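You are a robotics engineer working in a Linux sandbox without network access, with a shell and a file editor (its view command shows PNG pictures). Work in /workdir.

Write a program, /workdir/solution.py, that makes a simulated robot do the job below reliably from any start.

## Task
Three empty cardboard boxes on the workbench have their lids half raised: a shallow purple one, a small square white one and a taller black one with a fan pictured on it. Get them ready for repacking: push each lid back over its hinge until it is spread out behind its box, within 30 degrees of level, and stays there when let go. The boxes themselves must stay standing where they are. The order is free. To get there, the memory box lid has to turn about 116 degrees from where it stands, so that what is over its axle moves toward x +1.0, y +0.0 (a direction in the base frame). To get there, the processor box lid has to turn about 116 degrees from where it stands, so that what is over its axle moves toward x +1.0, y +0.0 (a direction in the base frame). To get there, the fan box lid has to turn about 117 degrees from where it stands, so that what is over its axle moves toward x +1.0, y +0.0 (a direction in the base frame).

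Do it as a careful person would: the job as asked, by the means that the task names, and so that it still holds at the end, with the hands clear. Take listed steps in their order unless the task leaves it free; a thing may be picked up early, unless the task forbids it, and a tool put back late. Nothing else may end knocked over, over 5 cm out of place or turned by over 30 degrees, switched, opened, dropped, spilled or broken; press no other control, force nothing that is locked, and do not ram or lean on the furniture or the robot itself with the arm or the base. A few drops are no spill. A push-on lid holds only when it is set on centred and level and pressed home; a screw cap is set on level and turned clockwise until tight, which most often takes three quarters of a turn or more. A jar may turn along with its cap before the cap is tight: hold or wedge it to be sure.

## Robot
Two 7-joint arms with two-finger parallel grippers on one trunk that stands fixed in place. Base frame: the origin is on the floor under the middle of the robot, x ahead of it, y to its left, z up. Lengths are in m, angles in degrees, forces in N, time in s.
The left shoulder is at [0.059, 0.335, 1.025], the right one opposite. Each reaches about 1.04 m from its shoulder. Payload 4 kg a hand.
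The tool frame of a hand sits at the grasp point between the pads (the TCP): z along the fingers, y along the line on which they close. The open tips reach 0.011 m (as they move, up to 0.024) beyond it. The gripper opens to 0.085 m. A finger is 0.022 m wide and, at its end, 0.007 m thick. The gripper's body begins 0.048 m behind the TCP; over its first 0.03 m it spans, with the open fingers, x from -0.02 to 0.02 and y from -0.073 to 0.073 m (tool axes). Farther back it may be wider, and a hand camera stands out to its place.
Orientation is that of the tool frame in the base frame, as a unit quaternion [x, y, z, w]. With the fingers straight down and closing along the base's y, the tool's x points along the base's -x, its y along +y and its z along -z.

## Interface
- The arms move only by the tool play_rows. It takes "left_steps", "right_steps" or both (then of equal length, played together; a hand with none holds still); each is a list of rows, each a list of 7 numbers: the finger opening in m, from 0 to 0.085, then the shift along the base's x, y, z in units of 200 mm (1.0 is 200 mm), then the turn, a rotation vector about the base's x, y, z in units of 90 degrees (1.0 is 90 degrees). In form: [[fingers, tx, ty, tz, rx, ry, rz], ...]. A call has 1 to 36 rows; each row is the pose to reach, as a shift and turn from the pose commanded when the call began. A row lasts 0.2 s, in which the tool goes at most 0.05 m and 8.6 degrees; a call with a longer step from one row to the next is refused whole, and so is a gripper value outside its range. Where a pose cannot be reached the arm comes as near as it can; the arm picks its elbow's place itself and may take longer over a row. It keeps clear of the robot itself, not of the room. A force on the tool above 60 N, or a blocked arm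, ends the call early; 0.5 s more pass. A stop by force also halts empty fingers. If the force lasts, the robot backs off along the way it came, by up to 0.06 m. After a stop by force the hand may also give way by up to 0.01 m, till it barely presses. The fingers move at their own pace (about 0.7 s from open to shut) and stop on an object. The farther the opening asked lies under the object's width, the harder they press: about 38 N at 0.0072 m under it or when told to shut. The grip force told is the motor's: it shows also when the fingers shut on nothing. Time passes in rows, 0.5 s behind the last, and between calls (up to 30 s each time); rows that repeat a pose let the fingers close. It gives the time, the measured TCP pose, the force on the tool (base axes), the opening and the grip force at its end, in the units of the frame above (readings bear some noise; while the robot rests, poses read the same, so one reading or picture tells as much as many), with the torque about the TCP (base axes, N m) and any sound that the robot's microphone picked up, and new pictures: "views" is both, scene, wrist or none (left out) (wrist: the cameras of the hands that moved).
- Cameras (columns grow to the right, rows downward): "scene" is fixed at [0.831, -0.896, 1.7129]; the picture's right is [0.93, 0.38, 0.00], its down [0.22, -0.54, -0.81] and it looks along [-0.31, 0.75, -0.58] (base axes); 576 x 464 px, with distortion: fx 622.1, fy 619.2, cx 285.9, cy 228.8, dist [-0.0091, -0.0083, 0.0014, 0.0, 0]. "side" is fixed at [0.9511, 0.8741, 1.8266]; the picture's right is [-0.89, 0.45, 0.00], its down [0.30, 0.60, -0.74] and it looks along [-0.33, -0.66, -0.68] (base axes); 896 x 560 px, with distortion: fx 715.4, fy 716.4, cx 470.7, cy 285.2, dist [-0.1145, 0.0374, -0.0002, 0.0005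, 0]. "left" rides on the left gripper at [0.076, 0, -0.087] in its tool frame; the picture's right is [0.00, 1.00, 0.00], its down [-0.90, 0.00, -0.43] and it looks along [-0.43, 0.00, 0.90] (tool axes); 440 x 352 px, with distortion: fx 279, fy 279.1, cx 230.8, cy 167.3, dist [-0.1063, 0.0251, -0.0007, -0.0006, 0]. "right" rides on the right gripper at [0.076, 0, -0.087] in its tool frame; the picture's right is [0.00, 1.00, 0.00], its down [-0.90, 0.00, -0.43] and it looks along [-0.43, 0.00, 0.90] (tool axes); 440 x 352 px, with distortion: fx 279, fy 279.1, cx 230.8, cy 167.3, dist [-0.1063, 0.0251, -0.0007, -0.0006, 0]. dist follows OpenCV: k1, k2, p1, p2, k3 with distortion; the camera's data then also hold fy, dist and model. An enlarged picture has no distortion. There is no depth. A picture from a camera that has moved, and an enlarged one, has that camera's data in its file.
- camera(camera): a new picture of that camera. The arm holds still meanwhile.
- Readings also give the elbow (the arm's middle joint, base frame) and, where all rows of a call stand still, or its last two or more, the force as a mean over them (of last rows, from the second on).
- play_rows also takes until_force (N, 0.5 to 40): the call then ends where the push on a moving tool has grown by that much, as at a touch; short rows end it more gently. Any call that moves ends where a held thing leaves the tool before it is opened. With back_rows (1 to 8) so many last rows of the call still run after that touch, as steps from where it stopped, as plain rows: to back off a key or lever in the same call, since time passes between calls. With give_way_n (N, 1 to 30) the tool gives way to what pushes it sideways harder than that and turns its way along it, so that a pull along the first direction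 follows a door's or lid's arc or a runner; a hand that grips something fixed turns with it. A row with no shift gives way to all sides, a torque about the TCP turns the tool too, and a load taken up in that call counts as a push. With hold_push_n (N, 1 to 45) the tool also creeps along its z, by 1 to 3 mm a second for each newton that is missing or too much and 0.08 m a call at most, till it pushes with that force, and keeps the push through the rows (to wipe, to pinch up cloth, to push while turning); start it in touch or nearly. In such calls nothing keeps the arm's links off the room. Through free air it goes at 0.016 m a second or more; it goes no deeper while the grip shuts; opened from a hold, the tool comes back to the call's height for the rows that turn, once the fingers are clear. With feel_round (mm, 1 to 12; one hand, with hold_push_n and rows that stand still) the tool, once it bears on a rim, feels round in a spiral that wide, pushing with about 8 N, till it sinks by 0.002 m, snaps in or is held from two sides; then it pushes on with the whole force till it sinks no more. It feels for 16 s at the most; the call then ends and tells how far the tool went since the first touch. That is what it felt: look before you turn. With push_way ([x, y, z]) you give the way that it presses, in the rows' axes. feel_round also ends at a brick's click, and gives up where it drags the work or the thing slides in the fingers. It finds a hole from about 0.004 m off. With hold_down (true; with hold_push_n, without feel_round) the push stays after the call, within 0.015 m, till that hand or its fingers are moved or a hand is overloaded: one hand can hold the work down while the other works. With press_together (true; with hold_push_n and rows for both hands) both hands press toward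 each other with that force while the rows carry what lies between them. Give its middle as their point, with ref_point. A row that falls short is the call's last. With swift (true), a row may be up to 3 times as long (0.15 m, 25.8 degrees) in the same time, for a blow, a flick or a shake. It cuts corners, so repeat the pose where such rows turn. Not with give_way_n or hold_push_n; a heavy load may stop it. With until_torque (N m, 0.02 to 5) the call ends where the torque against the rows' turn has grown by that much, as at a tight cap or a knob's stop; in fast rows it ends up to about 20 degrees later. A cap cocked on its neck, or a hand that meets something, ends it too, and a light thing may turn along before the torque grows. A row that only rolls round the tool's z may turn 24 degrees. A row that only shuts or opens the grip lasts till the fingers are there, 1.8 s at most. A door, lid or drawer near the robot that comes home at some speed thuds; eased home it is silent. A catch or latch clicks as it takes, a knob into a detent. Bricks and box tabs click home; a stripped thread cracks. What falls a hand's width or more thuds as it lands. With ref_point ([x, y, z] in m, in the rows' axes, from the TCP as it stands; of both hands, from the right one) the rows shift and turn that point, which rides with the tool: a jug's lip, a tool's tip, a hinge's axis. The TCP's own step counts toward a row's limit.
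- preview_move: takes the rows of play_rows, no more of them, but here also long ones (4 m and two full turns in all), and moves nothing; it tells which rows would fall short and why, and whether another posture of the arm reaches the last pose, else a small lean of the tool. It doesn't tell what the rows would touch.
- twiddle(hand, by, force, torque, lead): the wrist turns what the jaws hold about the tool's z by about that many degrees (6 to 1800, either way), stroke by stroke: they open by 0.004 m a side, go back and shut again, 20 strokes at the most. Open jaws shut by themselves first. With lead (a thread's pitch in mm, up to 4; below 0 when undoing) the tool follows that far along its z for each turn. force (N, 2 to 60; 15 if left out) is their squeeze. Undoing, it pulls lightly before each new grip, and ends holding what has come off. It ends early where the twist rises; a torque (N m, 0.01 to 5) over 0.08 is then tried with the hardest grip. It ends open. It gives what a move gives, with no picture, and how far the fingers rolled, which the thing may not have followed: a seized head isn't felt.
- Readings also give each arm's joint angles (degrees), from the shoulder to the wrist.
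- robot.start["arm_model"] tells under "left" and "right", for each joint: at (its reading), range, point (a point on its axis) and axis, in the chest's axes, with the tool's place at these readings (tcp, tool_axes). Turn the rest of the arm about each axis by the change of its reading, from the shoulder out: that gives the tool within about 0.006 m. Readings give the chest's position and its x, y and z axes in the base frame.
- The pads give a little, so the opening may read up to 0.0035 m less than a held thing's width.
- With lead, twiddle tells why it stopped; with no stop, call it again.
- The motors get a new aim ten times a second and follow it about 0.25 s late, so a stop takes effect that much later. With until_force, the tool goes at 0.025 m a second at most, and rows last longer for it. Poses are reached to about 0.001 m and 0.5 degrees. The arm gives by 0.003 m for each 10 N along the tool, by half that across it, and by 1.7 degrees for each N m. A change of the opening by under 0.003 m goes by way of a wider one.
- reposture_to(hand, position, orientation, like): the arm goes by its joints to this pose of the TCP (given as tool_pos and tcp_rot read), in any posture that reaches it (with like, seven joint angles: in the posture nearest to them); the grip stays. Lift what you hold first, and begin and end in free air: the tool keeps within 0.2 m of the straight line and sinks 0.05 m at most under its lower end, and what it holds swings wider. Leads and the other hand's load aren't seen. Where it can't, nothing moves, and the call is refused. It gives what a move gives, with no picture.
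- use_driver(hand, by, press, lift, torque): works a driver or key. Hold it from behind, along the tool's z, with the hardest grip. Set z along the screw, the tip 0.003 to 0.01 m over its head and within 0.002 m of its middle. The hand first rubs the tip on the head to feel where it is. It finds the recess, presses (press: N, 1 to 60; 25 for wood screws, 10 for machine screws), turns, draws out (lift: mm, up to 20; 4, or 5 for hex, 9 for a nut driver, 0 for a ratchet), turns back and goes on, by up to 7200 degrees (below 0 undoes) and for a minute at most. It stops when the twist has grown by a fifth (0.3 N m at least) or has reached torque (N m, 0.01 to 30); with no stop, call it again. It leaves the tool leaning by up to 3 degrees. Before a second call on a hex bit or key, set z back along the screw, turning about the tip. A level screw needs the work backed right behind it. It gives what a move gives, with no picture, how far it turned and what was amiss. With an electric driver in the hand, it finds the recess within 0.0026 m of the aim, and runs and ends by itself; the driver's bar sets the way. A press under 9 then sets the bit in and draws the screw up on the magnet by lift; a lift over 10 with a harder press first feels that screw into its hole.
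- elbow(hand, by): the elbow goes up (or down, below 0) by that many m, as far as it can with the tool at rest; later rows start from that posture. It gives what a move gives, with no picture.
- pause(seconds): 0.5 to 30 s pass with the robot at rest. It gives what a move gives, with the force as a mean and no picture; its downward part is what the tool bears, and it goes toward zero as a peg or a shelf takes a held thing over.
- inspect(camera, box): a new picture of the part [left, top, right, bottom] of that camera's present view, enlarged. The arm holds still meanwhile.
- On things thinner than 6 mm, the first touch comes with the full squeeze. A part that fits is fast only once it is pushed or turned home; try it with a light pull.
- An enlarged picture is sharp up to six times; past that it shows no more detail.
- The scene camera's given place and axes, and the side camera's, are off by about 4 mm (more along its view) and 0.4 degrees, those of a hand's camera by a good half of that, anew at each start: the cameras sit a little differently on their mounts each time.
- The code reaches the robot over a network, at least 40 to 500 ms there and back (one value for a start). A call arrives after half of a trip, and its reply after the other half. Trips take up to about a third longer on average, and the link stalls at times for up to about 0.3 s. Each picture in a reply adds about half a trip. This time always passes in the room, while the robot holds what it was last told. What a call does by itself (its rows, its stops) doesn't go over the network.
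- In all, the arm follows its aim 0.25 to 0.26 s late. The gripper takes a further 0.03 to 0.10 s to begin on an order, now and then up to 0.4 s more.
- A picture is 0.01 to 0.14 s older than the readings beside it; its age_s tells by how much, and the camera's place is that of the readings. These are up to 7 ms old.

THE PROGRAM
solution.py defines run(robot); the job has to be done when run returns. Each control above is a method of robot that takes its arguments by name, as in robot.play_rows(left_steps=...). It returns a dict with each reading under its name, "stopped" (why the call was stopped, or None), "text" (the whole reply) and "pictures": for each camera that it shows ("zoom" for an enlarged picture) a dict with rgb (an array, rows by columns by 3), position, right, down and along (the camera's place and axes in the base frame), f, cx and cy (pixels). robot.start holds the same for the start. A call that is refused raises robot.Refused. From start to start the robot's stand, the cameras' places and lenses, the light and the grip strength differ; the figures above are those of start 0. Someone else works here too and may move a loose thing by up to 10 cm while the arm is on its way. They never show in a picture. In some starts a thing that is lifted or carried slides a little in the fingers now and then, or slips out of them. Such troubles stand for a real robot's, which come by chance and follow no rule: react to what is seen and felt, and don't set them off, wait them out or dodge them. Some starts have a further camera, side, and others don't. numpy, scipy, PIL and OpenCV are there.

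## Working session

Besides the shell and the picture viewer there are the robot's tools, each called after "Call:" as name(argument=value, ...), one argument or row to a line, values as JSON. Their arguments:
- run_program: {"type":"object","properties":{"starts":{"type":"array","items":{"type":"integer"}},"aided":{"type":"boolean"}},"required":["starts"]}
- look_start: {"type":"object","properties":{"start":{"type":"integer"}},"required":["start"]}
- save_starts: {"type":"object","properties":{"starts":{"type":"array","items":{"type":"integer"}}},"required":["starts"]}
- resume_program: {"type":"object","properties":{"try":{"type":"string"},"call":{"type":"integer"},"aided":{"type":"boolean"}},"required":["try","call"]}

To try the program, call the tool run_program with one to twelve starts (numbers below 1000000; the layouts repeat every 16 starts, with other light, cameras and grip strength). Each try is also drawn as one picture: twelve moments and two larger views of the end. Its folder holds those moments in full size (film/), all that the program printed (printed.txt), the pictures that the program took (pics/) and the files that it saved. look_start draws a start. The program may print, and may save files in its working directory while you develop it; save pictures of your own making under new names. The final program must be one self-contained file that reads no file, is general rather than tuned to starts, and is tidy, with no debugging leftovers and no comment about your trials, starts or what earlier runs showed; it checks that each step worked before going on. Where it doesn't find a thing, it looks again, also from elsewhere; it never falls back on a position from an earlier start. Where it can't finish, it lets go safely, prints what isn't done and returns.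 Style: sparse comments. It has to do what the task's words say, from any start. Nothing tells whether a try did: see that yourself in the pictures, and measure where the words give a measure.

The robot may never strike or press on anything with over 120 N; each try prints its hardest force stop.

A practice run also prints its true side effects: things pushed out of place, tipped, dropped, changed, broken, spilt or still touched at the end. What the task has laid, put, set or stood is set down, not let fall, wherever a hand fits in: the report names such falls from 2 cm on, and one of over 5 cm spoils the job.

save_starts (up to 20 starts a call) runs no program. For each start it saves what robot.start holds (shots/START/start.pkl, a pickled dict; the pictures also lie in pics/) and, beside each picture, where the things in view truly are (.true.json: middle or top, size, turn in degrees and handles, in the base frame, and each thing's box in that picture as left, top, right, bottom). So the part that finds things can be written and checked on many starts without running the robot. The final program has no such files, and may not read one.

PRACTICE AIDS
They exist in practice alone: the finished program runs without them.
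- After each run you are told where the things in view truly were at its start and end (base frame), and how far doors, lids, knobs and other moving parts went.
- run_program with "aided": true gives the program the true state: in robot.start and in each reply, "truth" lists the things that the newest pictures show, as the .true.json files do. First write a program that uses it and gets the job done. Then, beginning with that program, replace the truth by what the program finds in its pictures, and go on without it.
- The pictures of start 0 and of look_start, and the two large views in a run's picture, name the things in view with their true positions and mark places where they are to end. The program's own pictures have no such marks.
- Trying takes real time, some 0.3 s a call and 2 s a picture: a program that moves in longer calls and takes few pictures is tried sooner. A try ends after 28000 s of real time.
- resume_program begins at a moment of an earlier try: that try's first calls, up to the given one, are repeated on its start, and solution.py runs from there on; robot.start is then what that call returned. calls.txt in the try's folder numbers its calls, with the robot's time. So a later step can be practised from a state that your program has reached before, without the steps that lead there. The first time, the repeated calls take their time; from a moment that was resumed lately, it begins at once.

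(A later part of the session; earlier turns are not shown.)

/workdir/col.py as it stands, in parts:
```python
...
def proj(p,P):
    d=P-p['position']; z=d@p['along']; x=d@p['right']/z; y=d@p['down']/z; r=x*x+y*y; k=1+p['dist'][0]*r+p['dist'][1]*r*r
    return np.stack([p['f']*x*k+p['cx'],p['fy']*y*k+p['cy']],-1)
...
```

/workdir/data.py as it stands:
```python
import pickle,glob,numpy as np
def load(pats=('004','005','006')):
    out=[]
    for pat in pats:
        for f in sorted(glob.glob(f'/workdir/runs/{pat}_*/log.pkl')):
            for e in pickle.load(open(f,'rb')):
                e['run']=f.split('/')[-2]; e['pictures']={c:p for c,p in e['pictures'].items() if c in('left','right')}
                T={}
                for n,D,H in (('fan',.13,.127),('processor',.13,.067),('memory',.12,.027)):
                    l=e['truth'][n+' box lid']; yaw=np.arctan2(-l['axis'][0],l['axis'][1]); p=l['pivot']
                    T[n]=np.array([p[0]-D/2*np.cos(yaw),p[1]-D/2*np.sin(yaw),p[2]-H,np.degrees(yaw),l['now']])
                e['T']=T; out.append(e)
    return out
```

View /workdir/z.png

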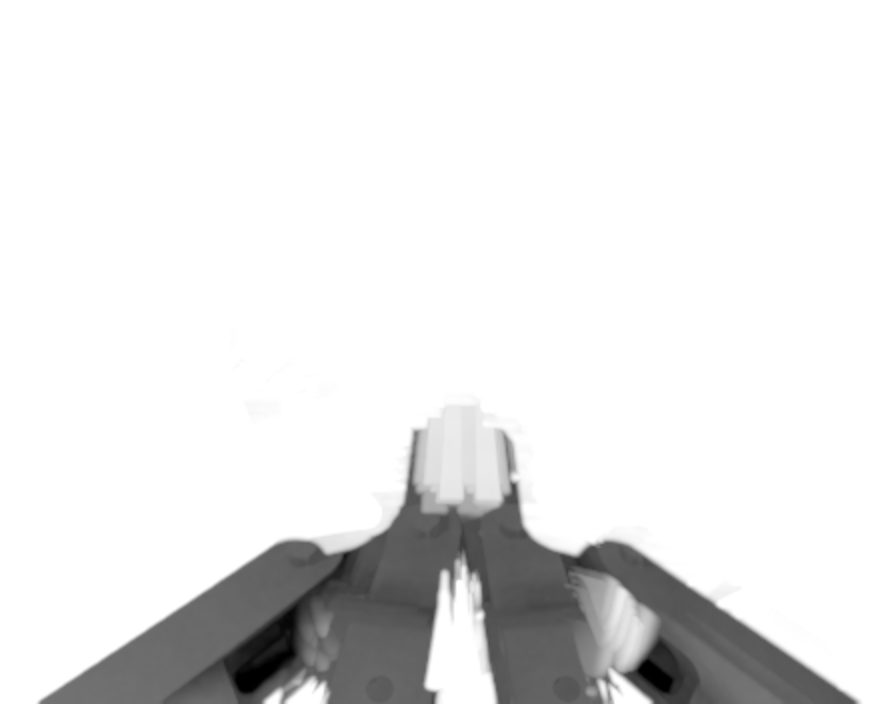

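```bash
cd /workdir; cat > vision.py <<'E'
from dataclasses import dataclass

import cv2
import numpy as np
from scipy.spatial.transform import Rotation


@dataclass(frozen=True)
class Box:
    name: str
    colour: str
    depth: float
    width: float
    height: float


BOXES = (
    Box("fan", "black", 0.13, 0.19, 0.127),
    Box("processor", "white", 0.13, 0.13, 0.067),
    Box("memory", "purple", 0.12, 0.17, 0.027),
)

# A box's state: the middle of its foot, its yaw, and its lid's angle (0 is shut).
X, Y, Z, YAW, LID = range(5)
EDGE_BINS = 12
EDGE_PAR = 0.3


def ramp(value, low, high):
    return np.clip((value - low) / (high - low), 0, 1)


class View:
    """A hand camera's picture as maps of edge strength and of colour."""

    def __init__(self, picture):
        self.position = np.asarray(picture["position"], float)
        self.axes = np.array([picture[k] for k in ("right", "down", "along")], float)
        self.focal = np.array([picture["f"], picture.get("fy", picture["f"])])
        self.centre = np.array([picture["cx"], picture["cy"]])
        self.dist = np.asarray(picture.get("dist", np.zeros(5)), float)
        rgb = np.asarray(picture["rgb"], np.float32)
        self.free = self._not_fingers(rgb.shape[:2])

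        log = np.log(cv2.GaussianBlur(rgb, (0, 0), 0.9) + 12)
        tone = np.dstack([log.mean(2), log[..., 0] - log[..., 1], log[..., 2] - log[..., 1]])
        seen = tone[self.free]
        bench = np.median(seen[seen[:, 0] >= np.percentile(seen[:, 0], 65)], 0)
        tone -= bench
        self.colours = self._colour_maps(cv2.GaussianBlur(tone, (0, 0), 1.0))
        self.sharp = self._edge_maps(tone * np.float32([1, 3, 3]))
        spread = np.ones((7, 7), np.uint8)
        self.broad = np.stack([cv2.GaussianBlur(cv2.dilate(m, spread), (0, 0), 2.5) for m in self.sharp])

    def _not_fingers(self, shape):
        row, col = np.indices(shape)
        side = np.abs(col - self.centre[0]) / self.focal[0]
        down = (row - self.centre[1]) / self.focal[1]
        tips = (down > 0.05) & (side < 0.15)
        links = down > 0.25 + 0.55 * np.maximum(0, side - 0.36)
        return ~(tips | links)

    @staticmethod
    def _colour_maps(tone):
        light, red, blue = np.moveaxis(tone, 2, 0)
        warm = red - blue
        purple = ramp(np.minimum(red, blue), 0.02, 0.10)
        plain = ramp(-warm, -0.01, 0.07) * (1 - purple)
        return {
            "card": ramp(warm, 0.02, 0.08) * (1 - purple),
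            "purple": purple,
            "white": plain * ramp(light, -0.8, -0.55),
            "black": ramp(-warm, -0.08, 0.0) * (1 - purple) * ramp(-light, 0.2, 0.45),
        }

    @staticmethod
    def _edge_maps(tone):
        gx = cv2.Sobel(tone, cv2.CV_32F, 1, 0, scale=1 / 8)
        gy = cv2.Sobel(tone, cv2.CV_32F, 0, 1, scale=1 / 8)
        cos2 = cv2.GaussianBlur((gx * gx - gy * gy).sum(2), (0, 0), 0.8)
        sin2 = cv2.GaussianBlur((2 * gx * gy).sum(2), (0, 0), 0.8)
        power = np.hypot(cos2, sin2) + 1e-12
        strength = np.sqrt(power) / (np.sqrt(power) + 0.025)
        turns = 2 * np.pi * np.arange(EDGE_BINS) / EDGE_BINS
        match = [np.maximum(0, -(cos2 * np.cos(t) + sin2 * np.sin(t)) / power) ** 3 for t in turns]
        return (strength * np.stack(match)).astype(np.float32)

    def project(self, points):
        local = (points - self.position) @ self.axes.T
        flat = local[..., :2] / np.maximum(local[..., 2:], 0.02)
        r2 = np.minimum((flat ** 2).sum(-1, keepdims=True), 2.0)
        return flat * (1 + self.dist[0] * r2 + self.dist[1] * r2 ** 2) * self.focal + self.centre

    def pixels(self, uv):
        """Row and column of each picture point, and whether it can be seen there."""
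        rows, cols = self.free.shape
        col, row = np.moveaxis(np.rint(uv).astype(int), -1, 0)
        inside = (col > 1) & (col < cols - 2) & (row > 1) & (row < rows - 2)
        row, col = np.clip(row, 0, rows - 1), np.clip(col, 0, cols - 1)
        return row, col, inside & self.free[row, col]


class Sketch:
    """Many guesses at one box's state, compared with one view."""

    def __init__(self, box, states, view):
        self.box, self.states, self.view = box, states, view
        yaw, lid = np.radians(states[:, YAW]), np.radians(states[:, LID])
        zero = np.zeros(len(states))
        self.frame = np.stack([np.stack([np.cos(yaw), np.sin(yaw), zero], 1),
                               np.stack([-np.sin(yaw), np.cos(yaw), zero], 1),
                               np.stack([zero, zero, zero + 1], 1)], 1)
        self.eye = np.einsum("nij,nj->ni", self.frame, view.position - states[:, :3])
        self.hinge = np.array([box.depth / 2, 0, box.height])
        self.along = np.stack([-np.cos(lid), zero, np.sin(lid)], 1)
        self.inward = np.stack([-np.sin(lid), zero, -np.cos(lid)], 1)
        self.eye_side = ((self.eye - self.hinge) * self.inward).sum(1)

    def _project(self, points):
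        return self.view.project(points @ self.frame + self.states[:, None, :3])

    def _not_behind_lid(self, points):
        side = ((points - self.hinge) * self.inward[:, None]).sum(2)
        eye_side = self.eye_side[:, None]
        crosses = side * eye_side < -1e-5
        share = side / np.where(crosses, side - eye_side, 1)
        hit = points + share[..., None] * (self.eye[:, None] - points) - self.hinge
        out = (hit * self.along[:, None]).sum(2)
        return ~(crosses & (out > 0) & (out < self.box.depth) & (np.abs(hit[..., 1]) < self.box.width / 2))

    def _edge(self, start, end, maps, count):
        start, end = (np.broadcast_to(p, self.eye.shape)[:, None] for p in (start, end))
        nodes = start + np.linspace(0.04, 0.96, count + 1)[:, None] * (end - start)
        uv = self._project(nodes)
        step = np.diff(uv, axis=1)
        row, col, seen = self.view.pixels(uv[:, 1:] - step / 2)
        turn = np.rint(np.arctan2(step[..., 1], step[..., 0]) / np.pi * EDGE_BINS).astype(int)
        seen &= self._not_behind_lid((nodes[:, 1:] + nodes[:, :-1]) / 2)
        length = np.linalg.norm(step, axis=2) * seen
        return np.stack([(maps[turn % EDGE_BINS, row, col] * length).sum(1), length.sum(1)])

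    def _face(self, corner, first, second, colour):
        corner, first, second = (np.broadcast_to(p, self.eye.shape)[:, None] for p in (corner, first, second))
        s, t = np.meshgrid(np.linspace(0.08, 0.92, 6), np.linspace(0.15, 0.85, 4))
        points = corner + s.reshape(-1, 1) * first + t.reshape(-1, 1) * second
        uv = self._project(points)
        a, b = uv[:, 5] - uv[:, 0], uv[:, 18] - uv[:, 0]
        size = np.sqrt(np.abs(a[:, 0] * b[:, 1] - a[:, 1] * b[:, 0]))
        row, col, seen = self.view.pixels(uv)
        weight = (seen & self._not_behind_lid(points)) * size[:, None] / s.size
        return np.stack([(self.view.colours[colour][row, col] * weight).sum(1), weight.sum(1)])

    def wall_colour(self):
        a, b, h = self.box.depth / 2, self.box.width / 2, self.box.height
        return self._face((-a, -b, 0), (0, 2 * b, 0), (0, 0, h), self.box.colour) * (self.eye[:, 0] < -a)

    def inside_colour(self):
        a, b, h = self.box.depth / 2, self.box.width / 2, self.box.height
        return self._face((-a, -b, h), (0, 2 * b, 0), (2 * a, 0, 0), "card")

    def lid_colour(self):
        face = (self.hinge - (0, self.box.width / 2, 0), (0, self.box.width, 0), self.along * self.box.depth)
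        return np.where(self.eye_side > 0, self._face(*face, "card"), self._face(*face, self.box.colour))

    def body_edges(self, maps, count):
        a, b, h = self.box.depth / 2, self.box.width / 2, self.box.height
        front = self.eye[:, 0] < -a
        total = self._edge((-a, -b, h), (-a, b, h), maps, count)
        total += self._edge((a, -b, h), (a, b, h), maps, count)
        total += self._edge((-a, -b, 0), (-a, b, 0), maps, count) * front
        for y in (-b, b):
            facing = self.eye[:, 1] / y > 1
            total += self._edge((-a, y, h), (a, y, h), maps, count)
            total += self._edge((-a, y, 0), (a, y, 0), maps, count) * facing
            total += self._edge((-a, y, 0), (-a, y, h), maps, count // 2) * (front | facing)
            total += self._edge((a, y, 0), (a, y, h), maps, count // 2) * facing
        return total

    def lid_edges(self, maps, count):
        half = np.array([0, self.box.width / 2, 0])
        rim = self.hinge + self.along * self.box.depth
        total = self._edge(rim - half, rim + half, maps, count)
        for side in (-half, half):
            total += self._edge(self.hinge + side, rim + side, maps, count)
        # Seen edge-on, the lid's outline is the hinge's own and tells nothing.
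        return total * ramp(np.abs(self.eye_side), 0, 0.04)


def excess(tally, par):
    return tally[0] - par * tally[1]


def share(tally):
    return tally[0] / np.maximum(tally[1], 1e-6)


def evidence(box, states, views, sharp):
    total = np.zeros(len(states))
    for view in views:
        sketch = Sketch(box, states, view)
        maps, count, par = (view.sharp, 14, EDGE_PAR) if sharp else (view.broad, 8, EDGE_PAR + 0.15)
        total += excess(sketch.body_edges(maps, count) + sketch.lid_edges(maps, count), par)
        total += excess(2 * sketch.wall_colour() + sketch.inside_colour() + sketch.lid_colour(), 0.5)
    return total


def polish(box, state, views, spread, sharp, rng):
    """Cross-entropy search for the best state near the given one."""
    mean, cov = state, np.diag(np.square(spread))
    best, top = state, -np.inf
    for _ in range(9):
        states = np.vstack([best, rng.multivariate_normal(mean, cov, 160)])
        states[:, LID] = np.clip(states[:, LID], 0, 180)
        score = evidence(box, states, views, sharp)
        order = np.argsort(-score)[:20]
        best, top = states[order[0]], score[order[0]]
        offsets = states[order] - mean
        mean, cov = states[order].mean(0), 0.2 * cov + 0.8 * offsets.T @ offsets / len(order)
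    return best, top


def with_best_lid(box, state, views, sharp):
    states = np.tile(state, (91, 1))
    states[:, LID] = np.linspace(0, 180, len(states))
    return states[np.argmax(evidence(box, states, views, sharp))]


def candidates(box, views, xs, ys, zs, count):
    """The few most promising, mutually distinct states on a grid."""
    grid = np.meshgrid(xs, ys, zs, [0.0], [90.0], indexing="ij")
    states = np.stack(grid, -1).reshape(-1, 5)
    colour = sum(excess(Sketch(box, states, v).wall_colour(), 0.3) for v in views)
    states = states[np.argsort(-colour)[:len(states) // 6]]
    yaws = np.arange(-40, 41, 10)
    states = np.repeat(states, len(yaws), 0)
    states[:, YAW] = np.resize(yaws, len(states))
    score = np.zeros(len(states))
    for view in views:
        sketch = Sketch(box, states, view)
        score += excess(sketch.body_edges(view.broad, 6), EDGE_PAR + 0.15)
        score += excess(2 * sketch.wall_colour() + sketch.inside_colour(), 0.5)
    picked = []
    for _ in range(count):
        state = states[np.argmax(score)]
        picked.append(state)
        near = np.linalg.norm(states[:, :3] - state[:3], axis=1) < 0.035
        score[near & (np.abs(states[:, YAW] - state[YAW]) < 15)] = -np.inf
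    return picked


def fit(box, views, xs, ys, zs, count=4):
    rng = np.random.default_rng(0)
    results = []
    for state in candidates(box, views, xs, ys, zs, count):
        state = with_best_lid(box, state, views, False)
        state, _ = polish(box, state, views, (0.012, 0.01, 0.012, 5, 8), False, rng)
        state = with_best_lid(box, state, views, False)
        state, _ = polish(box, state, views, (0.004, 0.003, 0.004, 1.5, 4), True, rng)
        state = with_best_lid(box, state, views, True)
        results.append(polish(box, state, views, (0.002, 0.0015, 0.002, 0.7, 2), True, rng))
    return max(results, key=lambda r: r[1])


def quality(box,state,views):
    S=[Sketch(box,state[None],v) for v in views]
    T=[sum(s.body_edges(s.view.sharp,14) for s in S),sum(s.lid_edges(s.view.sharp,14) for s in S),sum(s.wall_colour() for s in S),sum(s.inside_colour() for s in S),sum(s.lid_colour() for s in S)]
    return np.array([share(t)[0] for t in T]+[T[0][1,0],T[1][1,0]])
E
cat > ev.py <<'E'
import sys,time,os
os.environ['OMP_NUM_THREADS']='1';os.environ['OPENBLAS_NUM_THREADS']='1'
from data import *
from vision import *
from multiprocessing import Pool
np.set_printoptions(precision=2,suppress=True,linewidth=200)
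E=load()
def job(i):
    e=E[i]; views=[View(p) for p in e['pictures'].values()]; out=[]
    rng=np.random.default_rng(i)
    for b in BOXES:
        wide=e['tag'] in('survey','end')
        if not wide and not e['tag'].startswith(b.name): continue
        t=e['T'][b.name]; t0=time.process_time()
        if wide: s,sc=fit(b,views,np.arange(.36,.86,.015)+rng.uniform(0,.015),np.arange(-.6,.6,.015)+rng.uniform(0,.015),np.arange(.69,.87,.025)+rng.uniform(0,.025))
        else:
            o=rng.uniform(-.07,.07,2); g=np.arange(-.13,.131,.01)
            s,sc=fit(b,views,t[0]+o[0]+g,t[1]+o[1]+g,[.78+rng.normal()*.005])
        out.append((e['run'],e['tag'],b.name,t,s,sc,quality(b,s,views),time.process_time()-t0))
    return out
if __name__=='__main__':
    R=sum(Pool(2).map(job,range(0,len(E),int(sys.argv[1])),1),[])
    pickle.dump(R,open('ev.pkl','wb'))
    G={}
    for run,tag,n,t,s,sc,q,dt in R:
        d=(s-t)*[1000,1000,1000,1,1]
        bad=np.abs(d[:3]).max()>9 or abs(d[3])>3 or abs(d[4])>8
        if bad: print('BAD',run,tag,n,t[4],d.round(0),round(sc),q)
        else: G.setdefault(tag.split()[-1],[]).append(np.r_[d,q,dt])
    for k,v in G.items():
        v=np.array(v); print(k,len(v),'mean',v[:,:5].mean(0),'max',np.abs(v[:,:5]).max(0),'minq',v[:,5:-1].min(0),'t',v[:,-1].mean().round(1))
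E
time python ev.py 3
```

```text
BAD 004_start1 survey fan 53.0 [  1.  -0.  -4.   0. -53.] 552 [  0.81   0.79   1.     1.     0.   717.23 255.73]
BAD 004_start1 fan after fan 170.0 [  -1.    0.    3.    0. -170.] 483 [  0.78   0.81   0.97   1.     0.   531.45 312.56]
BAD 004_start1 processor after processor 170.0 [  -3.    2.    4.   -1. -170.] 370 [  0.71   0.73   0.99   1.     0.   504.31 266.17]
BAD 004_start1 memory after memory 170.0 [   2.    2.   -6.    0. -170.] 474 [  0.84   0.85   1.     0.99   0.   537.59 274.73]
BAD 004_start2 end processor 170.0 [  3.  -3. -13.   1.  -5.] 315 [  0.76   0.7    0.99   1.     1.   362.05 177.13]
BAD 004_start2 end memory 170.0 [  -0.   -3.   -3.    0. -170.] 666 [  0.82   0.85   0.94   1.     0.   826.21 372.39]
BAD 004_start4 survey fan 53.0 [  0.  -1.  -1.   0. -53.] 554 [  0.82   0.8    1.     1.     0.   706.76 256.72]
BAD 004_start4 fan after fan 170.0 [   0.    0.    2.   -0. -170.] 487 [  0.79   0.81   0.99   1.     0.   532.16 312.79]
BAD 004_start4 processor after processor 170.0 [   1.   -1.   -6.   -0. -170.] 373 [  0.73   0.77   0.96   1.     0.   488.73 258.17]
BAD 004_start4 memory after memory 170.0 [   1.   -0.   -4.    0. -170.] 461 [  0.82   0.83   1.     1.     0.   538.32 275.38]
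BAD 004_start6 end processor 170.0 [ 0. -2. -9.  0. -2.] 349 [  0.77   0.71   0.99   1.     1.   441.75 157.4 ]
BAD 004_start6 end memory 170.0 [  -0.    0.   -8.   -0. -170.] 652 [  0.81   0.84   0.96   1.     0.   818.04 368.99]
BAD 005_start15 survey fan 53.0 [  4.  -7.  -6.   2. -53.] 604 [  0.76   0.8    0.92   1.     0.   873.91 303.02]
BAD 005_start15 survey processor 53.9 [  38. -256.  -51.   -1.    4.] 219 [  0.46   0.6    0.42   1.     0.8  788.85 145.63]
BAD 005_start15 survey memory 54.2 [  1.  -5.  -6.  -1. -54.] 575 [  0.78   0.78   0.43   1.     0.   831.8  377.52]
BAD 006_start10 survey fan 53.0 [  6.  -3. -10.   0. -53.] 588 [  0.83   0.85   1.     1.     0.   708.87 269.36]
BAD 006_start10 survey processor 53.9 [  5.   2.  -4.   1. -54.] 365 [  0.76   0.82   0.99   1.     0.   512.64 198.61]
BAD 006_start10 fan pre fan 53.0 [  3.  -1.  -5.  -0. -53.] 787 [  0.82   0.82   0.98   1.     0.   903.4  443.04]
BAD 006_start10 fan oddafter fan 170.0 [   2.   -1.   -3.    0. -170.] 488 [  0.74   0.78   1.     1.     0.   629.32 308.07]
BAD 006_start10 processor pre processor 53.9 [  4.  -0.  -3.   0. -54.] 588 [  0.79   0.85   0.85   1.     0.   690.32 369.37]
BAD 006_start10 processor oddafter processor 170.0 [   5.   -1.   -7.   -1. -170.] 395 [  0.74   0.78   0.86   1.     0.   561.63 250.33]
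BAD 006_start10 memory oddafter memory 52.8 [  3.   1.  -1.  -0. -53.] 455 [  0.82   0.82   0.61   0.97   0.01 504.17 368.47]
BAD 006_start11 fan odd fan 53.0 [  3.   2.   2.   1. -53.] 454 [  0.77   0.8    0.84   1.     0.   531.92 363.56]
BAD 006_start11 processor odd processor 53.9 [ -1.  -0.   5.   1. -54.] 443 [  0.73   0.74   1.     1.     0.   619.55 311.39]
BAD 006_start11 memory odd memory 54.2 [  3.   3.  -4.  -1. -54.] 470 [  0.76   0.79   0.79   0.99   0.   622.16 337.16]
BAD 006_start11 memory mid memory 121.5 [   2.    0.   -6.    1. -121.] 459 [  0.81   0.83   1.     1.     0.   542.84 282.66]
BAD 006_start12 fan after fan 170.0 [   4.    1.   -1.   -0. -170.] 538 [  0.8    0.78   1.     1.     0.   647.92 318.49]
BAD 006_start12 processor after processor 170.0 [   4.   -3.   -3.   -1. -170.] 361 [  0.71   0.75   1.     1.     0.   491.08 266.05]
BAD 006_start13 survey fan 53.0 [  4.  -2.  -5.   0. -53.] 627 [  0.81   0.84   1.     1.     0.   789.69 302.94]
BAD 006_start13 survey processor 53.9 [  4.  -2.  -3.   1. -54.] 358 [  0.76   0.81   1.     1.     0.   499.37 203.18]
BAD 006_start13 survey memory 54.2 [  1.  -1.  -0.  -0. -54.] 640 [  0.8    0.82   0.78   1.     0.   838.91 380.62]
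BAD 006_start13 fan pre fan 53.0 [  0.   0.  -1.  -0. -53.] 834 [  0.85   0.83   0.95   1.     0.   919.7  452.58]
BAD 006_start13 processor pre processor 53.9 [  5.   0.  -2.   0. -54.] 573 [  0.77   0.82   0.97   1.     0.   686.96 367.73]
BAD 006_start13 processor oddafter processor 170.0 [   7.   -4.   -9.   -1. -170.] 368 [  0.7    0.76   0.99   1.     0.   503.69 282.36]
BAD 006_start13 memory pre memory 54.2 [  7.   0.  -8.   0. -54.] 679 [  0.82   0.86   1.     1.     0.   772.41 397.38]
BAD 006_start13 memory oddafter memory 170.0 [   7.   -5.  -11.   -0. -170.] 419 [  0.78   0.81   0.96   0.     0.   582.86 303.14]
BAD 006_start15 fan odd fan 53.0 [  9.  -0. -13.  -2. -53.] 525 [  0.73   0.83   0.97   1.     0.   731.19 306.67]
BAD 006_start15 processor odd processor 53.9 [ -2.  -3.  -5.   1. -54.] 371 [  0.68   0.8    1.     1.     0.   483.22 296.94]
BAD 006_start15 processor mid processor 105.6 [-48.  -5.  -6.   1.  25.] 208 [  0.53   0.53   0.     1.     1.   409.73 188.74]
BAD 006_start15 memory odd memory 54.2 [ -1.  -3.  -4.   1. -54.] 436 [  0.78   0.77   0.75   0.97   0.01 551.28 338.53]
BAD 006_start15 end processor 170.0 [  4.  -2. -13.   1.  -3.] 306 [  0.72   0.6    0.     1.     1.   507.03 201.17]
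BAD 006_start15 end memory 170.0 [ 3. -5. -9. -0. -4.] 582 [  0.78   0.6    0.33   1.     1.   828.22 312.85]
BAD 006_start5 fan after fan 170.0 [   0.   -2.   -1.    1. -170.] 514 [  0.77   0.76   0.99   1.     0.   649.31 319.91]
BAD 006_start5 processor after processor 170.0 [   1.   -2.   -4.   -0. -170.] 365 [  0.72   0.73   1.     1.     0.   493.69 269.19]
BAD 006_start5 memory after memory 170.0 [   6.   -3.  -15.    0. -170.] 450 [  0.82   0.83   1.     0.99   0.   527.26 274.38]
BAD 006_start7 survey fan 53.0 [  2.  -5.  -7.  -0. -53.] 595 [  0.83   0.84   1.     1.     0.   717.82 275.13]
BAD 006_start7 survey processor 53.9 [  1.   0.  -5.   0. -54.] 362 [  0.75   0.82   1.     1.     0.   514.96 200.12]
BAD 006_start7 survey memory 54.2 [ -1.  -1.  -3.  -0. -54.] 557 [  0.76   0.78   0.87   1.     0.   782.65 349.89]
BAD 006_start7 processor pre processor 53.9 [  1.   0.  -3.  -0. -54.] 576 [  0.77   0.82   0.98   1.     0.   689.81 369.04]
BAD 006_start7 memory oddafter memory 170.0 [   4.   -3.  -12.   -1. -170.] 431 [  0.75   0.79   1.     0.94   0.   566.73 302.34]
BAD 006_start9 fan odd fan 53.0 [  2.  -2.  -8.   0. -53.] 508 [  0.79   0.81   0.98   1.     0.   595.56 326.8 ]
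BAD 006_start9 processor odd processor 53.9 [  4.  -2.  -7.   2. -54.] 444 [  0.73   0.78   1.     1.     0.   623.21 290.47]
BAD 006_start9 processor mid processor 123.7 [   6.   -2.  -10.    0. -124.] 361 [  0.72   0.76   0.99   1.     0.   482.66 261.75]
BAD 006_start9 memory mid memory 103.2 [   6.   -3.   -9.   -0. -103.] 460 [  0.82   0.84   1.     1.     0.   532.33 277.33]
survey 5 mean [ 1.13  0.2  -2.11 -1.16  0.33] max [4.   1.72 5.34 2.74 0.7 ] minq [  0.71   0.82   0.87   0.99   0.98 432.67 105.68] t 9.0
look 13 mean [ 0.27 -1.85 -1.93  0.14  0.67] max [5.57 3.35 7.39 0.79 2.27] minq [  0.7    0.8    0.     0.     1.   490.66 169.56] t 2.9
end 9 mean [ 1.15 -1.42 -2.95  0.23 -1.12] max [3.56 7.17 5.25 1.59 3.47] minq [  0.73   0.63   0.85   1.     1.   440.5  154.92] t 9.9
pre 10 mean [-1.27 -0.36 -1.81 -0.15  0.93] max [6.96 3.82 5.15 1.03 1.58] minq [  0.74   0.81   0.83   0.     0.89 605.61 246.44] t 3.1
after 2 mean [-0.67 -2.52  3.27 -0.01  0.4 ] max [5.74 2.66 7.97 0.4  0.79] minq [  0.75   0.84   0.     0.     1.   511.78 216.92] t 3.3
mid 6 mean [-0.61 -0.69  0.29  0.22  1.74] max [4.41 4.86 8.3  0.57 2.69] minq [  0.72   0.77   0.94   0.     1.   499.56 146.93] t 3.1
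oddafter 3 mean [-1.37  0.71  0.06 -0.22  0.47] max [7.01 1.06 2.93 0.59 1.39] minq [  0.71   0.73   1.     1.     0.92 424.63 142.92] t 3.1
odd 1 mean [ 3.5  -2.96 -4.7  -0.34 -0.31] max [3.5  2.96 4.7  0.34 0.31] minq [  0.75   0.87   1.     1.     1.   532.84 200.09] t 2.7
real	4m50.888s
user	8m53.104s
sys	0m10.341s
```

```bash
cd /workdir; python -c "
from data import *
from vision import *
E=[e for e in load(('005','006')) if e['run'].endswith('15')]
ps=[e['pictures']['left'] for e in E if 'left' in e['pictures'] and e['tag'] in('survey','processor mid','end')]
ps=[ps[0],ps[1],ps[-2],ps[-1]]
rows=[]
for p in ps:
    v=View(p); c=v.colours
    rows.append(np.vstack([p['rgb'][:260],(np.dstack([c['card'],c['white'],c['purple']])*255*v.free[...,None]).astype(np.uint8)[:260],np.dstack([(v.sharp.max(0)*255).astype(np.uint8)]*3)[:260]]))
cv2.imwrite('z.png',np.hstack(rows)[...,::-1])
"
```

```text
(no output)
```

View /workdir/z.png

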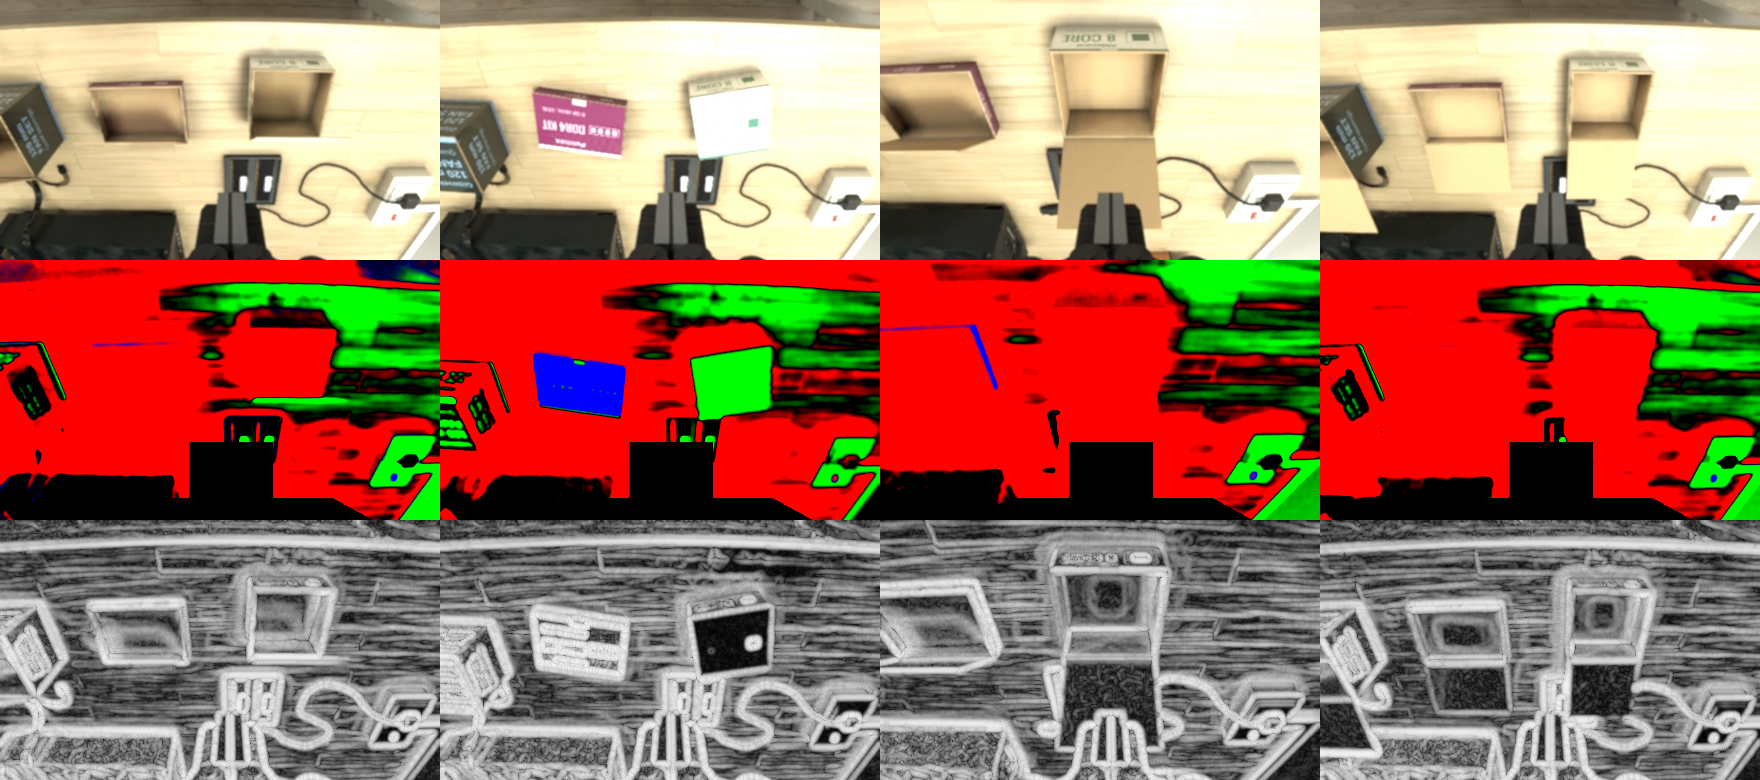

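```bash
cd /workdir; cat > col.py <<'E'
from data import *
from vision import *
E=load(('004','006'))
res={}
for e in E:
    for c,p in e['pictures'].items():
        v=View(p); rgb=cv2.GaussianBlur(p['rgb'].astype(np.float32),(0,0),1)
        g=np.log(rgb+2); F=np.dstack([g.mean(2),g[...,0]-g[...,1],g[...,2]-g[...,1]])
        seen=F[v.free]; bench=np.median(seen[seen[:,0]>=np.percentile(seen[:,0],65)],0)
        m=np.log(rgb[262:300,195:265].reshape(-1,3).mean(0)+2); fing=np.array([m.mean(),m[0]-m[1],m[2]-m[1]])
        m=np.log(np.median(rgb[200:235,220:242].reshape(-1,3),0)+2); pad=np.array([m.mean(),m[0]-m[1],m[2]-m[1]])
        ok=v.free&(rgb.max(2)<235); s2=F[ok]; b2=np.median(s2[s2[:,0]>=np.percentile(s2[:,0],65)],0)
        nm=e['tag'].split()[0]
        if nm not in e['T']: continue
        b=[b for b in BOXES if b.name==nm][0]; D,W,H=b.depth,b.width,b.height; t=e['T'][nm]; s=np.random.rand(200,2)*.7+.15; n=200
        th=np.radians(t[4])
        sets={nm+' wall':np.c_[np.full(n,-D/2),(s[:,0]-.5)*W,s[:,1]*H],'hole':np.c_[(s[:,1]-.5)*D,(s[:,0]-.5)*W,np.full(n,H)]}
        if t[4]>160: sets['lid open']=np.c_[D/2-np.cos(th)*s[:,1]*D,(s[:,0]-.5)*W,H+np.sin(th)*s[:,1]*D]
        sets['bench']=np.c_[-D/2-.02-s[:,1]*.02,(s[:,0]-.5)*W*2,np.zeros(n)]
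        for k,P in sets.items():
            r,c_,ok=v.pixels(v.project(P+t[:3]))
            if ok.sum()>30:
                x=np.median(F[r[ok],c_[ok]],0)
                for rn,ref in dict(none=0*bench,bench=bench,b2=b2,fing=fing,pad=pad).items():
                    d=x-ref; res.setdefault((rn,k),[]).append([d[0],d[1]-d[2],d[1]+d[2]])
np.set_printoptions(precision=2,suppress=True,linewidth=200)
for k in sorted(res): print(*k,len(res[k]),*np.percentile(res[k],[0,50,100],axis=0).T)
E
python col.py
```

```text
b2 bench 100 [-0.21 -0.    0.33] [-0.28 -0.03  0.02] [-0.02  0.02  0.08]
b2 fan wall 64 [-0.94 -0.79 -0.46] [-0.26 -0.15 -0.01] [-0.05  0.    0.04]
b2 hole 198 [-1.39 -0.55  0.19] [-0.04  0.17  0.44] [-0.11 -0.02  0.06]
b2 lid open 62 [-0.1  -0.01  0.29] [-0.17  0.1   0.14] [-0.12 -0.01  0.  ]
b2 memory wall 64 [-1.11 -0.88 -0.35] [-0.06  0.02  0.09] [0.14 0.5  0.82]
b2 processor wall 66 [-0.61 -0.32  0.12] [-0.18 -0.13 -0.08] [-0.03  0.    0.02]
bench bench 100 [-0.21 -0.01  0.19] [-0.09 -0.03  0.03] [-0.03  0.02  0.05]
bench fan wall 64 [-0.94 -0.79 -0.46] [-0.26 -0.15 -0.01] [-0.05  0.    0.04]
bench hole 198 [-1.39 -0.57 -0.  ] [0.02 0.17 0.49] [-0.14 -0.02  0.05]
bench lid open 62 [-0.1  -0.01  0.07] [0.01 0.1  0.14] [-0.14 -0.01  0.  ]
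bench memory wall 64 [-1.11 -0.88 -0.53] [-0.06  0.02  0.15] [0.14 0.5  0.82]
bench processor wall 66 [-0.61 -0.32 -0.02] [-0.18 -0.13  0.18] [-0.12  0.    0.06]
fing bench 100 [1.49 1.85 2.17] [-0.11  0.12  0.23] [-0.09 -0.03  0.03]
fing fan wall 64 [0.62 0.86 1.15] [-0.04  0.09  0.23] [-0.11 -0.07 -0.04]
fing hole 198 [0.39 1.19 2.06] [0.13 0.37 0.57] [-0.14 -0.08  0.01]
fing lid open 62 [1.4  1.79 2.09] [0.   0.28 0.37] [-0.18 -0.07 -0.03]
fing memory wall 64 [0.77 0.96 1.3 ] [0.04 0.16 0.22] [0.1  0.47 0.8 ]
fing processor wall 66 [1.34 1.57 1.73] [-0.14  0.01  0.08] [-0.06 -0.05 -0.01]
none bench 100 [4.83 5.09 5.53] [0.06 0.26 0.41] [-0.19 -0.1  -0.04]
none fan wall 64 [3.93 4.27 4.68] [-0.15  0.16  0.38] [-0.25 -0.13 -0.08]
none hole 198 [3.65 4.51 5.42] [0.23 0.49 0.81] [-0.28 -0.14 -0.07]
none lid open 62 [4.83 5.08 5.49] [0.15 0.4  0.53] [-0.29 -0.13 -0.08]
none memory wall 64 [3.85 4.19 4.86] [0.13 0.34 0.48] [0.01 0.38 0.64]
none processor wall 66 [4.51 4.81 5.32] [-0.05  0.17  0.28] [-0.19 -0.11 -0.06]
pad bench 100 [0.29 0.79 1.1 ] [-0.05  0.18  0.29] [-0.11 -0.05  0.01]
pad fan wall 64 [-0.58 -0.35  0.1 ] [0.01 0.13 0.28] [-0.13 -0.08 -0.04]
pad hole 198 [-0.77  0.04  0.96] [0.2  0.41 0.66] [-0.17 -0.1  -0.01]
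pad lid open 62 [0.28 0.75 1.05] [0.06 0.35 0.41] [-0.21 -0.09 -0.04]
pad memory wall 64 [-0.41 -0.12  0.18] [0.13 0.23 0.29] [0.09 0.43 0.76]
pad processor wall 66 [0.35 0.56 0.78] [-0.04  0.08  0.12] [-0.08 -0.07 -0.04]
```

```bash
cd /workdir; python - <<'E'
s=open('vision.py').read()
a=s.index("        rgb = np.asarray(picture[\"rgb\"]"); b=s.index("    def project(self")
s=s[:a]+'''        rgb = np.asarray(picture["rgb"], np.float32)

        # The shut fingers hide part of the picture; their links serve as a neutral grey.
        row, col = np.indices(rgb.shape[:2])
        side = np.abs(col - self.centre[0]) / self.focal[0]
        down = (row - self.centre[1]) / self.focal[1]
        tips = (down > 0.05) & (side < 0.15)
        links = down > 0.25 + 0.55 * np.maximum(0, side - 0.36)
        self.free = ~(tips | links)
        grey = rgb[(down > 0.34) & (down < 0.47) & (side < 0.125)].mean(0)

        self.colours = self._colour_maps(tones(cv2.GaussianBlur(rgb, (0, 0), 1.2) + 2) - tones(grey + 2))
        self.sharp = self._edge_maps(tones(cv2.GaussianBlur(rgb, (0, 0), 0.9) + 12) * np.float32([1, 3, 3]))
        spread = np.ones((7, 7), np.uint8)
        self.broad = np.stack([cv2.GaussianBlur(cv2.dilate(m, spread), (0, 0), 2.5) for m in self.sharp])

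    def _colour_maps(self, tone):
        light, red, blue = np.moveaxis(tone, 2, 0)
        warm = red - blue
        bench = self.free & (light >= np.percentile(light[self.free], 65))
        purple = ramp(red + blue, 0.02, 0.15)
        return {
            "purple": purple,
            "card": (1 - purple) * ramp(warm - np.median(warm[bench]), 0.01, 0.08),
            "white": (1 - purple) * ramp(warm, 0.22, 0.10) * ramp(light, 1.0, 1.3),
            "black": (1 - purple) * ramp(warm, 0.36, 0.24) * ramp(light, 1.45, 1.15),
        }

    @staticmethod
    def _edge_maps(tone):
        """One map for each direction in which an edge may run."""
        gx = cv2.Sobel(tone, cv2.CV_32F, 1, 0, scale=1 / 8)
        gy = cv2.Sobel(tone, cv2.CV_32F, 0, 1, scale=1 / 8)
        cos2 = cv2.GaussianBlur((gx * gx - gy * gy).sum(2), (0, 0), 0.8)
        sin2 = cv2.GaussianBlur((2 * gx * gy).sum(2), (0, 0), 0.8)
        power = np.hypot(cos2, sin2) + 1e-12
        slope = np.sqrt(power)
        ridge = slope / cv2.dilate(slope, np.ones((5, 5), np.uint8))
        strength = ridge * slope / (slope + 0.02)
        turns = 2 * np.pi * np.arange(EDGE_BINS) / EDGE_BINS
        match = [np.maximum(0, -(cos2 * np.cos(t) + sin2 * np.sin(t)) / power) ** 3 for t in turns]
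        return (strength * np.stack(match)).astype(np.float32)

'''+s[b:]
s=s.replace('''class View:''','''def tones(rgb):
    """Brightness, redness and blueness on a log scale."""
    red, green, blue = np.moveaxis(np.log(rgb), -1, 0)
    return np.stack([(red + green + blue) / 3, red - green, blue - green], -1)


class View:''')
s=s.replace('''        # Seen edge-on, the lid's outline is the hinge's own and tells nothing.
        return total * ramp(np.abs(self.eye_side), 0, 0.04)''','''        # A lid that is shut or seen edge-on has no outline but the body's, which is counted already.
        return total * ramp(np.abs(self.eye_side), 0, 0.04) * ramp(self.states[:, LID], 10, 35)''')
s=s.replace('self._face((-a, -b, h), (0, 2 * b, 0), (2 * a, 0, 0), "card")','self._face((-a, -b, h - WALL), (0, 2 * b, 0), (2 * a, 0, 0), "card")')
s=s.replace("EDGE_BINS = 12","WALL = 0.003\nEDGE_BINS = 12")
s=s.replace('''        state = with_best_lid(box, state, views, False)
        state, _ = polish(box, state, views, (0.012, 0.01, 0.012, 5, 8), False, rng)
        state = with_best_lid(box, state, views, False)
        state, _ = polish(box, state, views, (0.004, 0.003, 0.004, 1.5, 4), True, rng)
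        state = with_best_lid(box, state, views, True)
        results.append(polish(box, state, views, (0.002, 0.0015, 0.002, 0.7, 2), True, rng))
    return max(results, key=lambda r: r[1])''','''        state = with_best_lid(box, state, views, False)
        state, _ = polish(box, state, views, free * (0.012, 0.01, 0.012, 5, 8), False, rng)
        state = with_best_lid(box, state, views, False)
        results.append(polish(box, state, views, free * (0.004, 0.003, 0.004, 1.5, 4), True, rng))
    state = with_best_lid(box, max(results, key=lambda r: r[1])[0], views, True)
    return polish(box, state, views, free * (0.002, 0.0015, 0.002, 0.7, 2), True, rng)''')
s=s.replace("    results = []\n","    free = np.array([1, 1, len(zs) > 1, 1, 1])\n    results = []\n")
s=s.replace("for _ in range(9):","for _ in range(7):").replace("cov, 160)","cov, 120)").replace("[:20]","[:16]").replace("count=4","count=3")
open('vision.py','w').write(s)
s=open('ev.py').read()
s=s.replace("rng.normal()*.005","rng.normal()*.003")
open('ev.py','w').write(s)
E
time python ev.py 3
```

```text
BAD 004_start2 end processor 170.0 [  2.  -3. -12.   0.  -4.] 283 [  0.71   0.62   1.     1.     1.   363.09 177.2 ]
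BAD 004_start6 end processor 170.0 [  0.  -2. -10.   0.  -2.] 296 [  0.68   0.65   0.94   1.     1.   441.12 157.24]
BAD 005_start15 survey processor 53.9 [ -0.  -2. -12.   1.   6.] 254 [  0.65   0.65   0.99   1.     0.02 502.06  97.3 ]
BAD 005_start15 survey memory 54.2 [  3.  -5. -11.   0.   2.] 410 [  0.68   0.54   0.79   0.96   0.87 824.24  75.67]
BAD 006_start10 survey fan 53.0 [ 4. -3. -9. -0.  1.] 487 [  0.75   0.71   0.95   1.     1.   711.3  155.58]
BAD 006_start10 survey memory 54.2 [  7.   0. -11.  -0.   1.] 464 [  0.63   0.78   0.9    1.     0.99 767.43 248.08]
BAD 006_start13 memory oddafter memory 170.0 [   3.   -5.    2.    0. -162.] 218 [  0.69   0.     0.98   0.     0.   594.64   0.  ]
BAD 006_start15 end memory 170.0 [  3.  -5. -10.  -0.  -3.] 560 [  0.71   0.61   0.8    1.     1.   827.23 309.85]
BAD 006_start7 survey fan 53.0 [ 5. -6. -9. -1.  1.] 471 [  0.74   0.65   0.97   1.     1.   709.57 155.07]
BAD 006_start9 end processor 170.0 [  5.  -1. -11.  -0.  -3.] 290 [  0.68   0.62   1.     1.     1.   435.35 154.07]
survey 13 mean [ 1.79 -0.71 -4.5   0.2   1.3 ] max [5.34 6.02 8.28 1.44 2.44] minq [  0.59   0.48   0.84   0.97   0.47 363.93  21.66] t 6.3
after 13 mean [ 0.23 -1.84 -0.84  0.04 -1.4 ] max [5.43 6.56 7.66 0.72 7.46] minq [  0.58   0.     0.96   0.     0.4  488.5    0.  ] t 1.2
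look 13 mean [-1.31 -2.22  0.86  0.14  0.13] max [5.07 6.02 4.29 0.64 2.25] minq [  0.55   0.     0.9    0.     0.41 491.23   0.  ] t 1.2
end 11 mean [ 0.32 -1.09 -3.7  -0.06 -1.43] max [2.38 5.22 8.52 0.42 2.58] minq [  0.64   0.46   0.87   1.     1.   496.9  175.06] t 6.1
pre 16 mean [-0.46 -0.49  0.4   0.06  0.22] max [8.21 8.48 7.99 0.64 2.16] minq [  0.52   0.     0.85   0.     0.82 608.41   0.  ] t 1.2
mid 10 mean [-0.4  -1.7  -0.15  0.32  0.73] max [4.36 5.64 5.96 1.04 4.42] minq [  0.58   0.     0.95   0.     1.   495.72   0.  ] t 1.3
oddafter 8 mean [ 0.24  0.77  1.21 -0.16  0.47] max [6.07 3.17 3.54 0.73 2.15] minq [  0.54   0.59   0.76   0.92   0.96 417.29  42.46] t 1.3
odd 9 mean [-0.49 -1.97  0.93  0.37  0.33] max [3.08 6.54 6.04 0.86 2.86] minq [  0.56   0.41   0.88   0.87   0.59 489.36  30.47] t 1.3
real	2m45.792s
user	4m56.808s
sys	0m8.981s
```

```bash
cd /workdir; cat > show.py <<'E'
import sys
from data import *
from vision import *
def draw(p,b,s,col):
    v=View(p); k=Sketch(b,np.array([s]),v); a,w,h=b.depth/2,b.width/2,b.height
    rim=k.hinge+k.along[0]*b.depth
    im=p['im']
    for loop in ([(-a,-w,h),(-a,w,h),(a,w,h),(a,-w,h),(-a,-w,h),(-a,-w,0),(-a,w,0),(-a,w,h)],[(a,-w,h),rim-[0,w,0],rim+[0,w,0],(a,w,h)]):
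        cv2.polylines(im,[(k._project(np.array([loop],float))[0]*2+.5).round().astype(np.int32)],False,col,1)
if __name__=='__main__':
    E=load(); R=pickle.load(open('ev.pkl','rb')); cols=[]
    for key in sys.argv[1:]:
        run,tag=key.split(':')
        e=[e for e in E if e['run']==run and e['tag']==tag][0]
        for p in e['pictures'].values():
            p['im']=cv2.resize(p['rgb'],None,fx=2,fy=2)
            for r in R:
                if r[0]==run and r[1]==tag:
                    b=[b for b in BOXES if b.name==r[2]][0]; draw(p,b,r[4],(255,0,0))
            v=View(p); c=v.colours
            cols.append(np.vstack([p['im'][:560],np.hstack([(np.dstack([c['card'],c['white'],c['purple']])*255*v.free[...,None]).astype(np.uint8)[:280],np.dstack([(v.sharp.max(0)*255).astype(np.uint8)]*3)[:280]])]))
    cv2.imwrite('z.png',np.hstack(cols)[...,::-1])
E
python show.py "006_start13:memory oddafter" "006_start13:processor pre"
```

```text
(no output)
```

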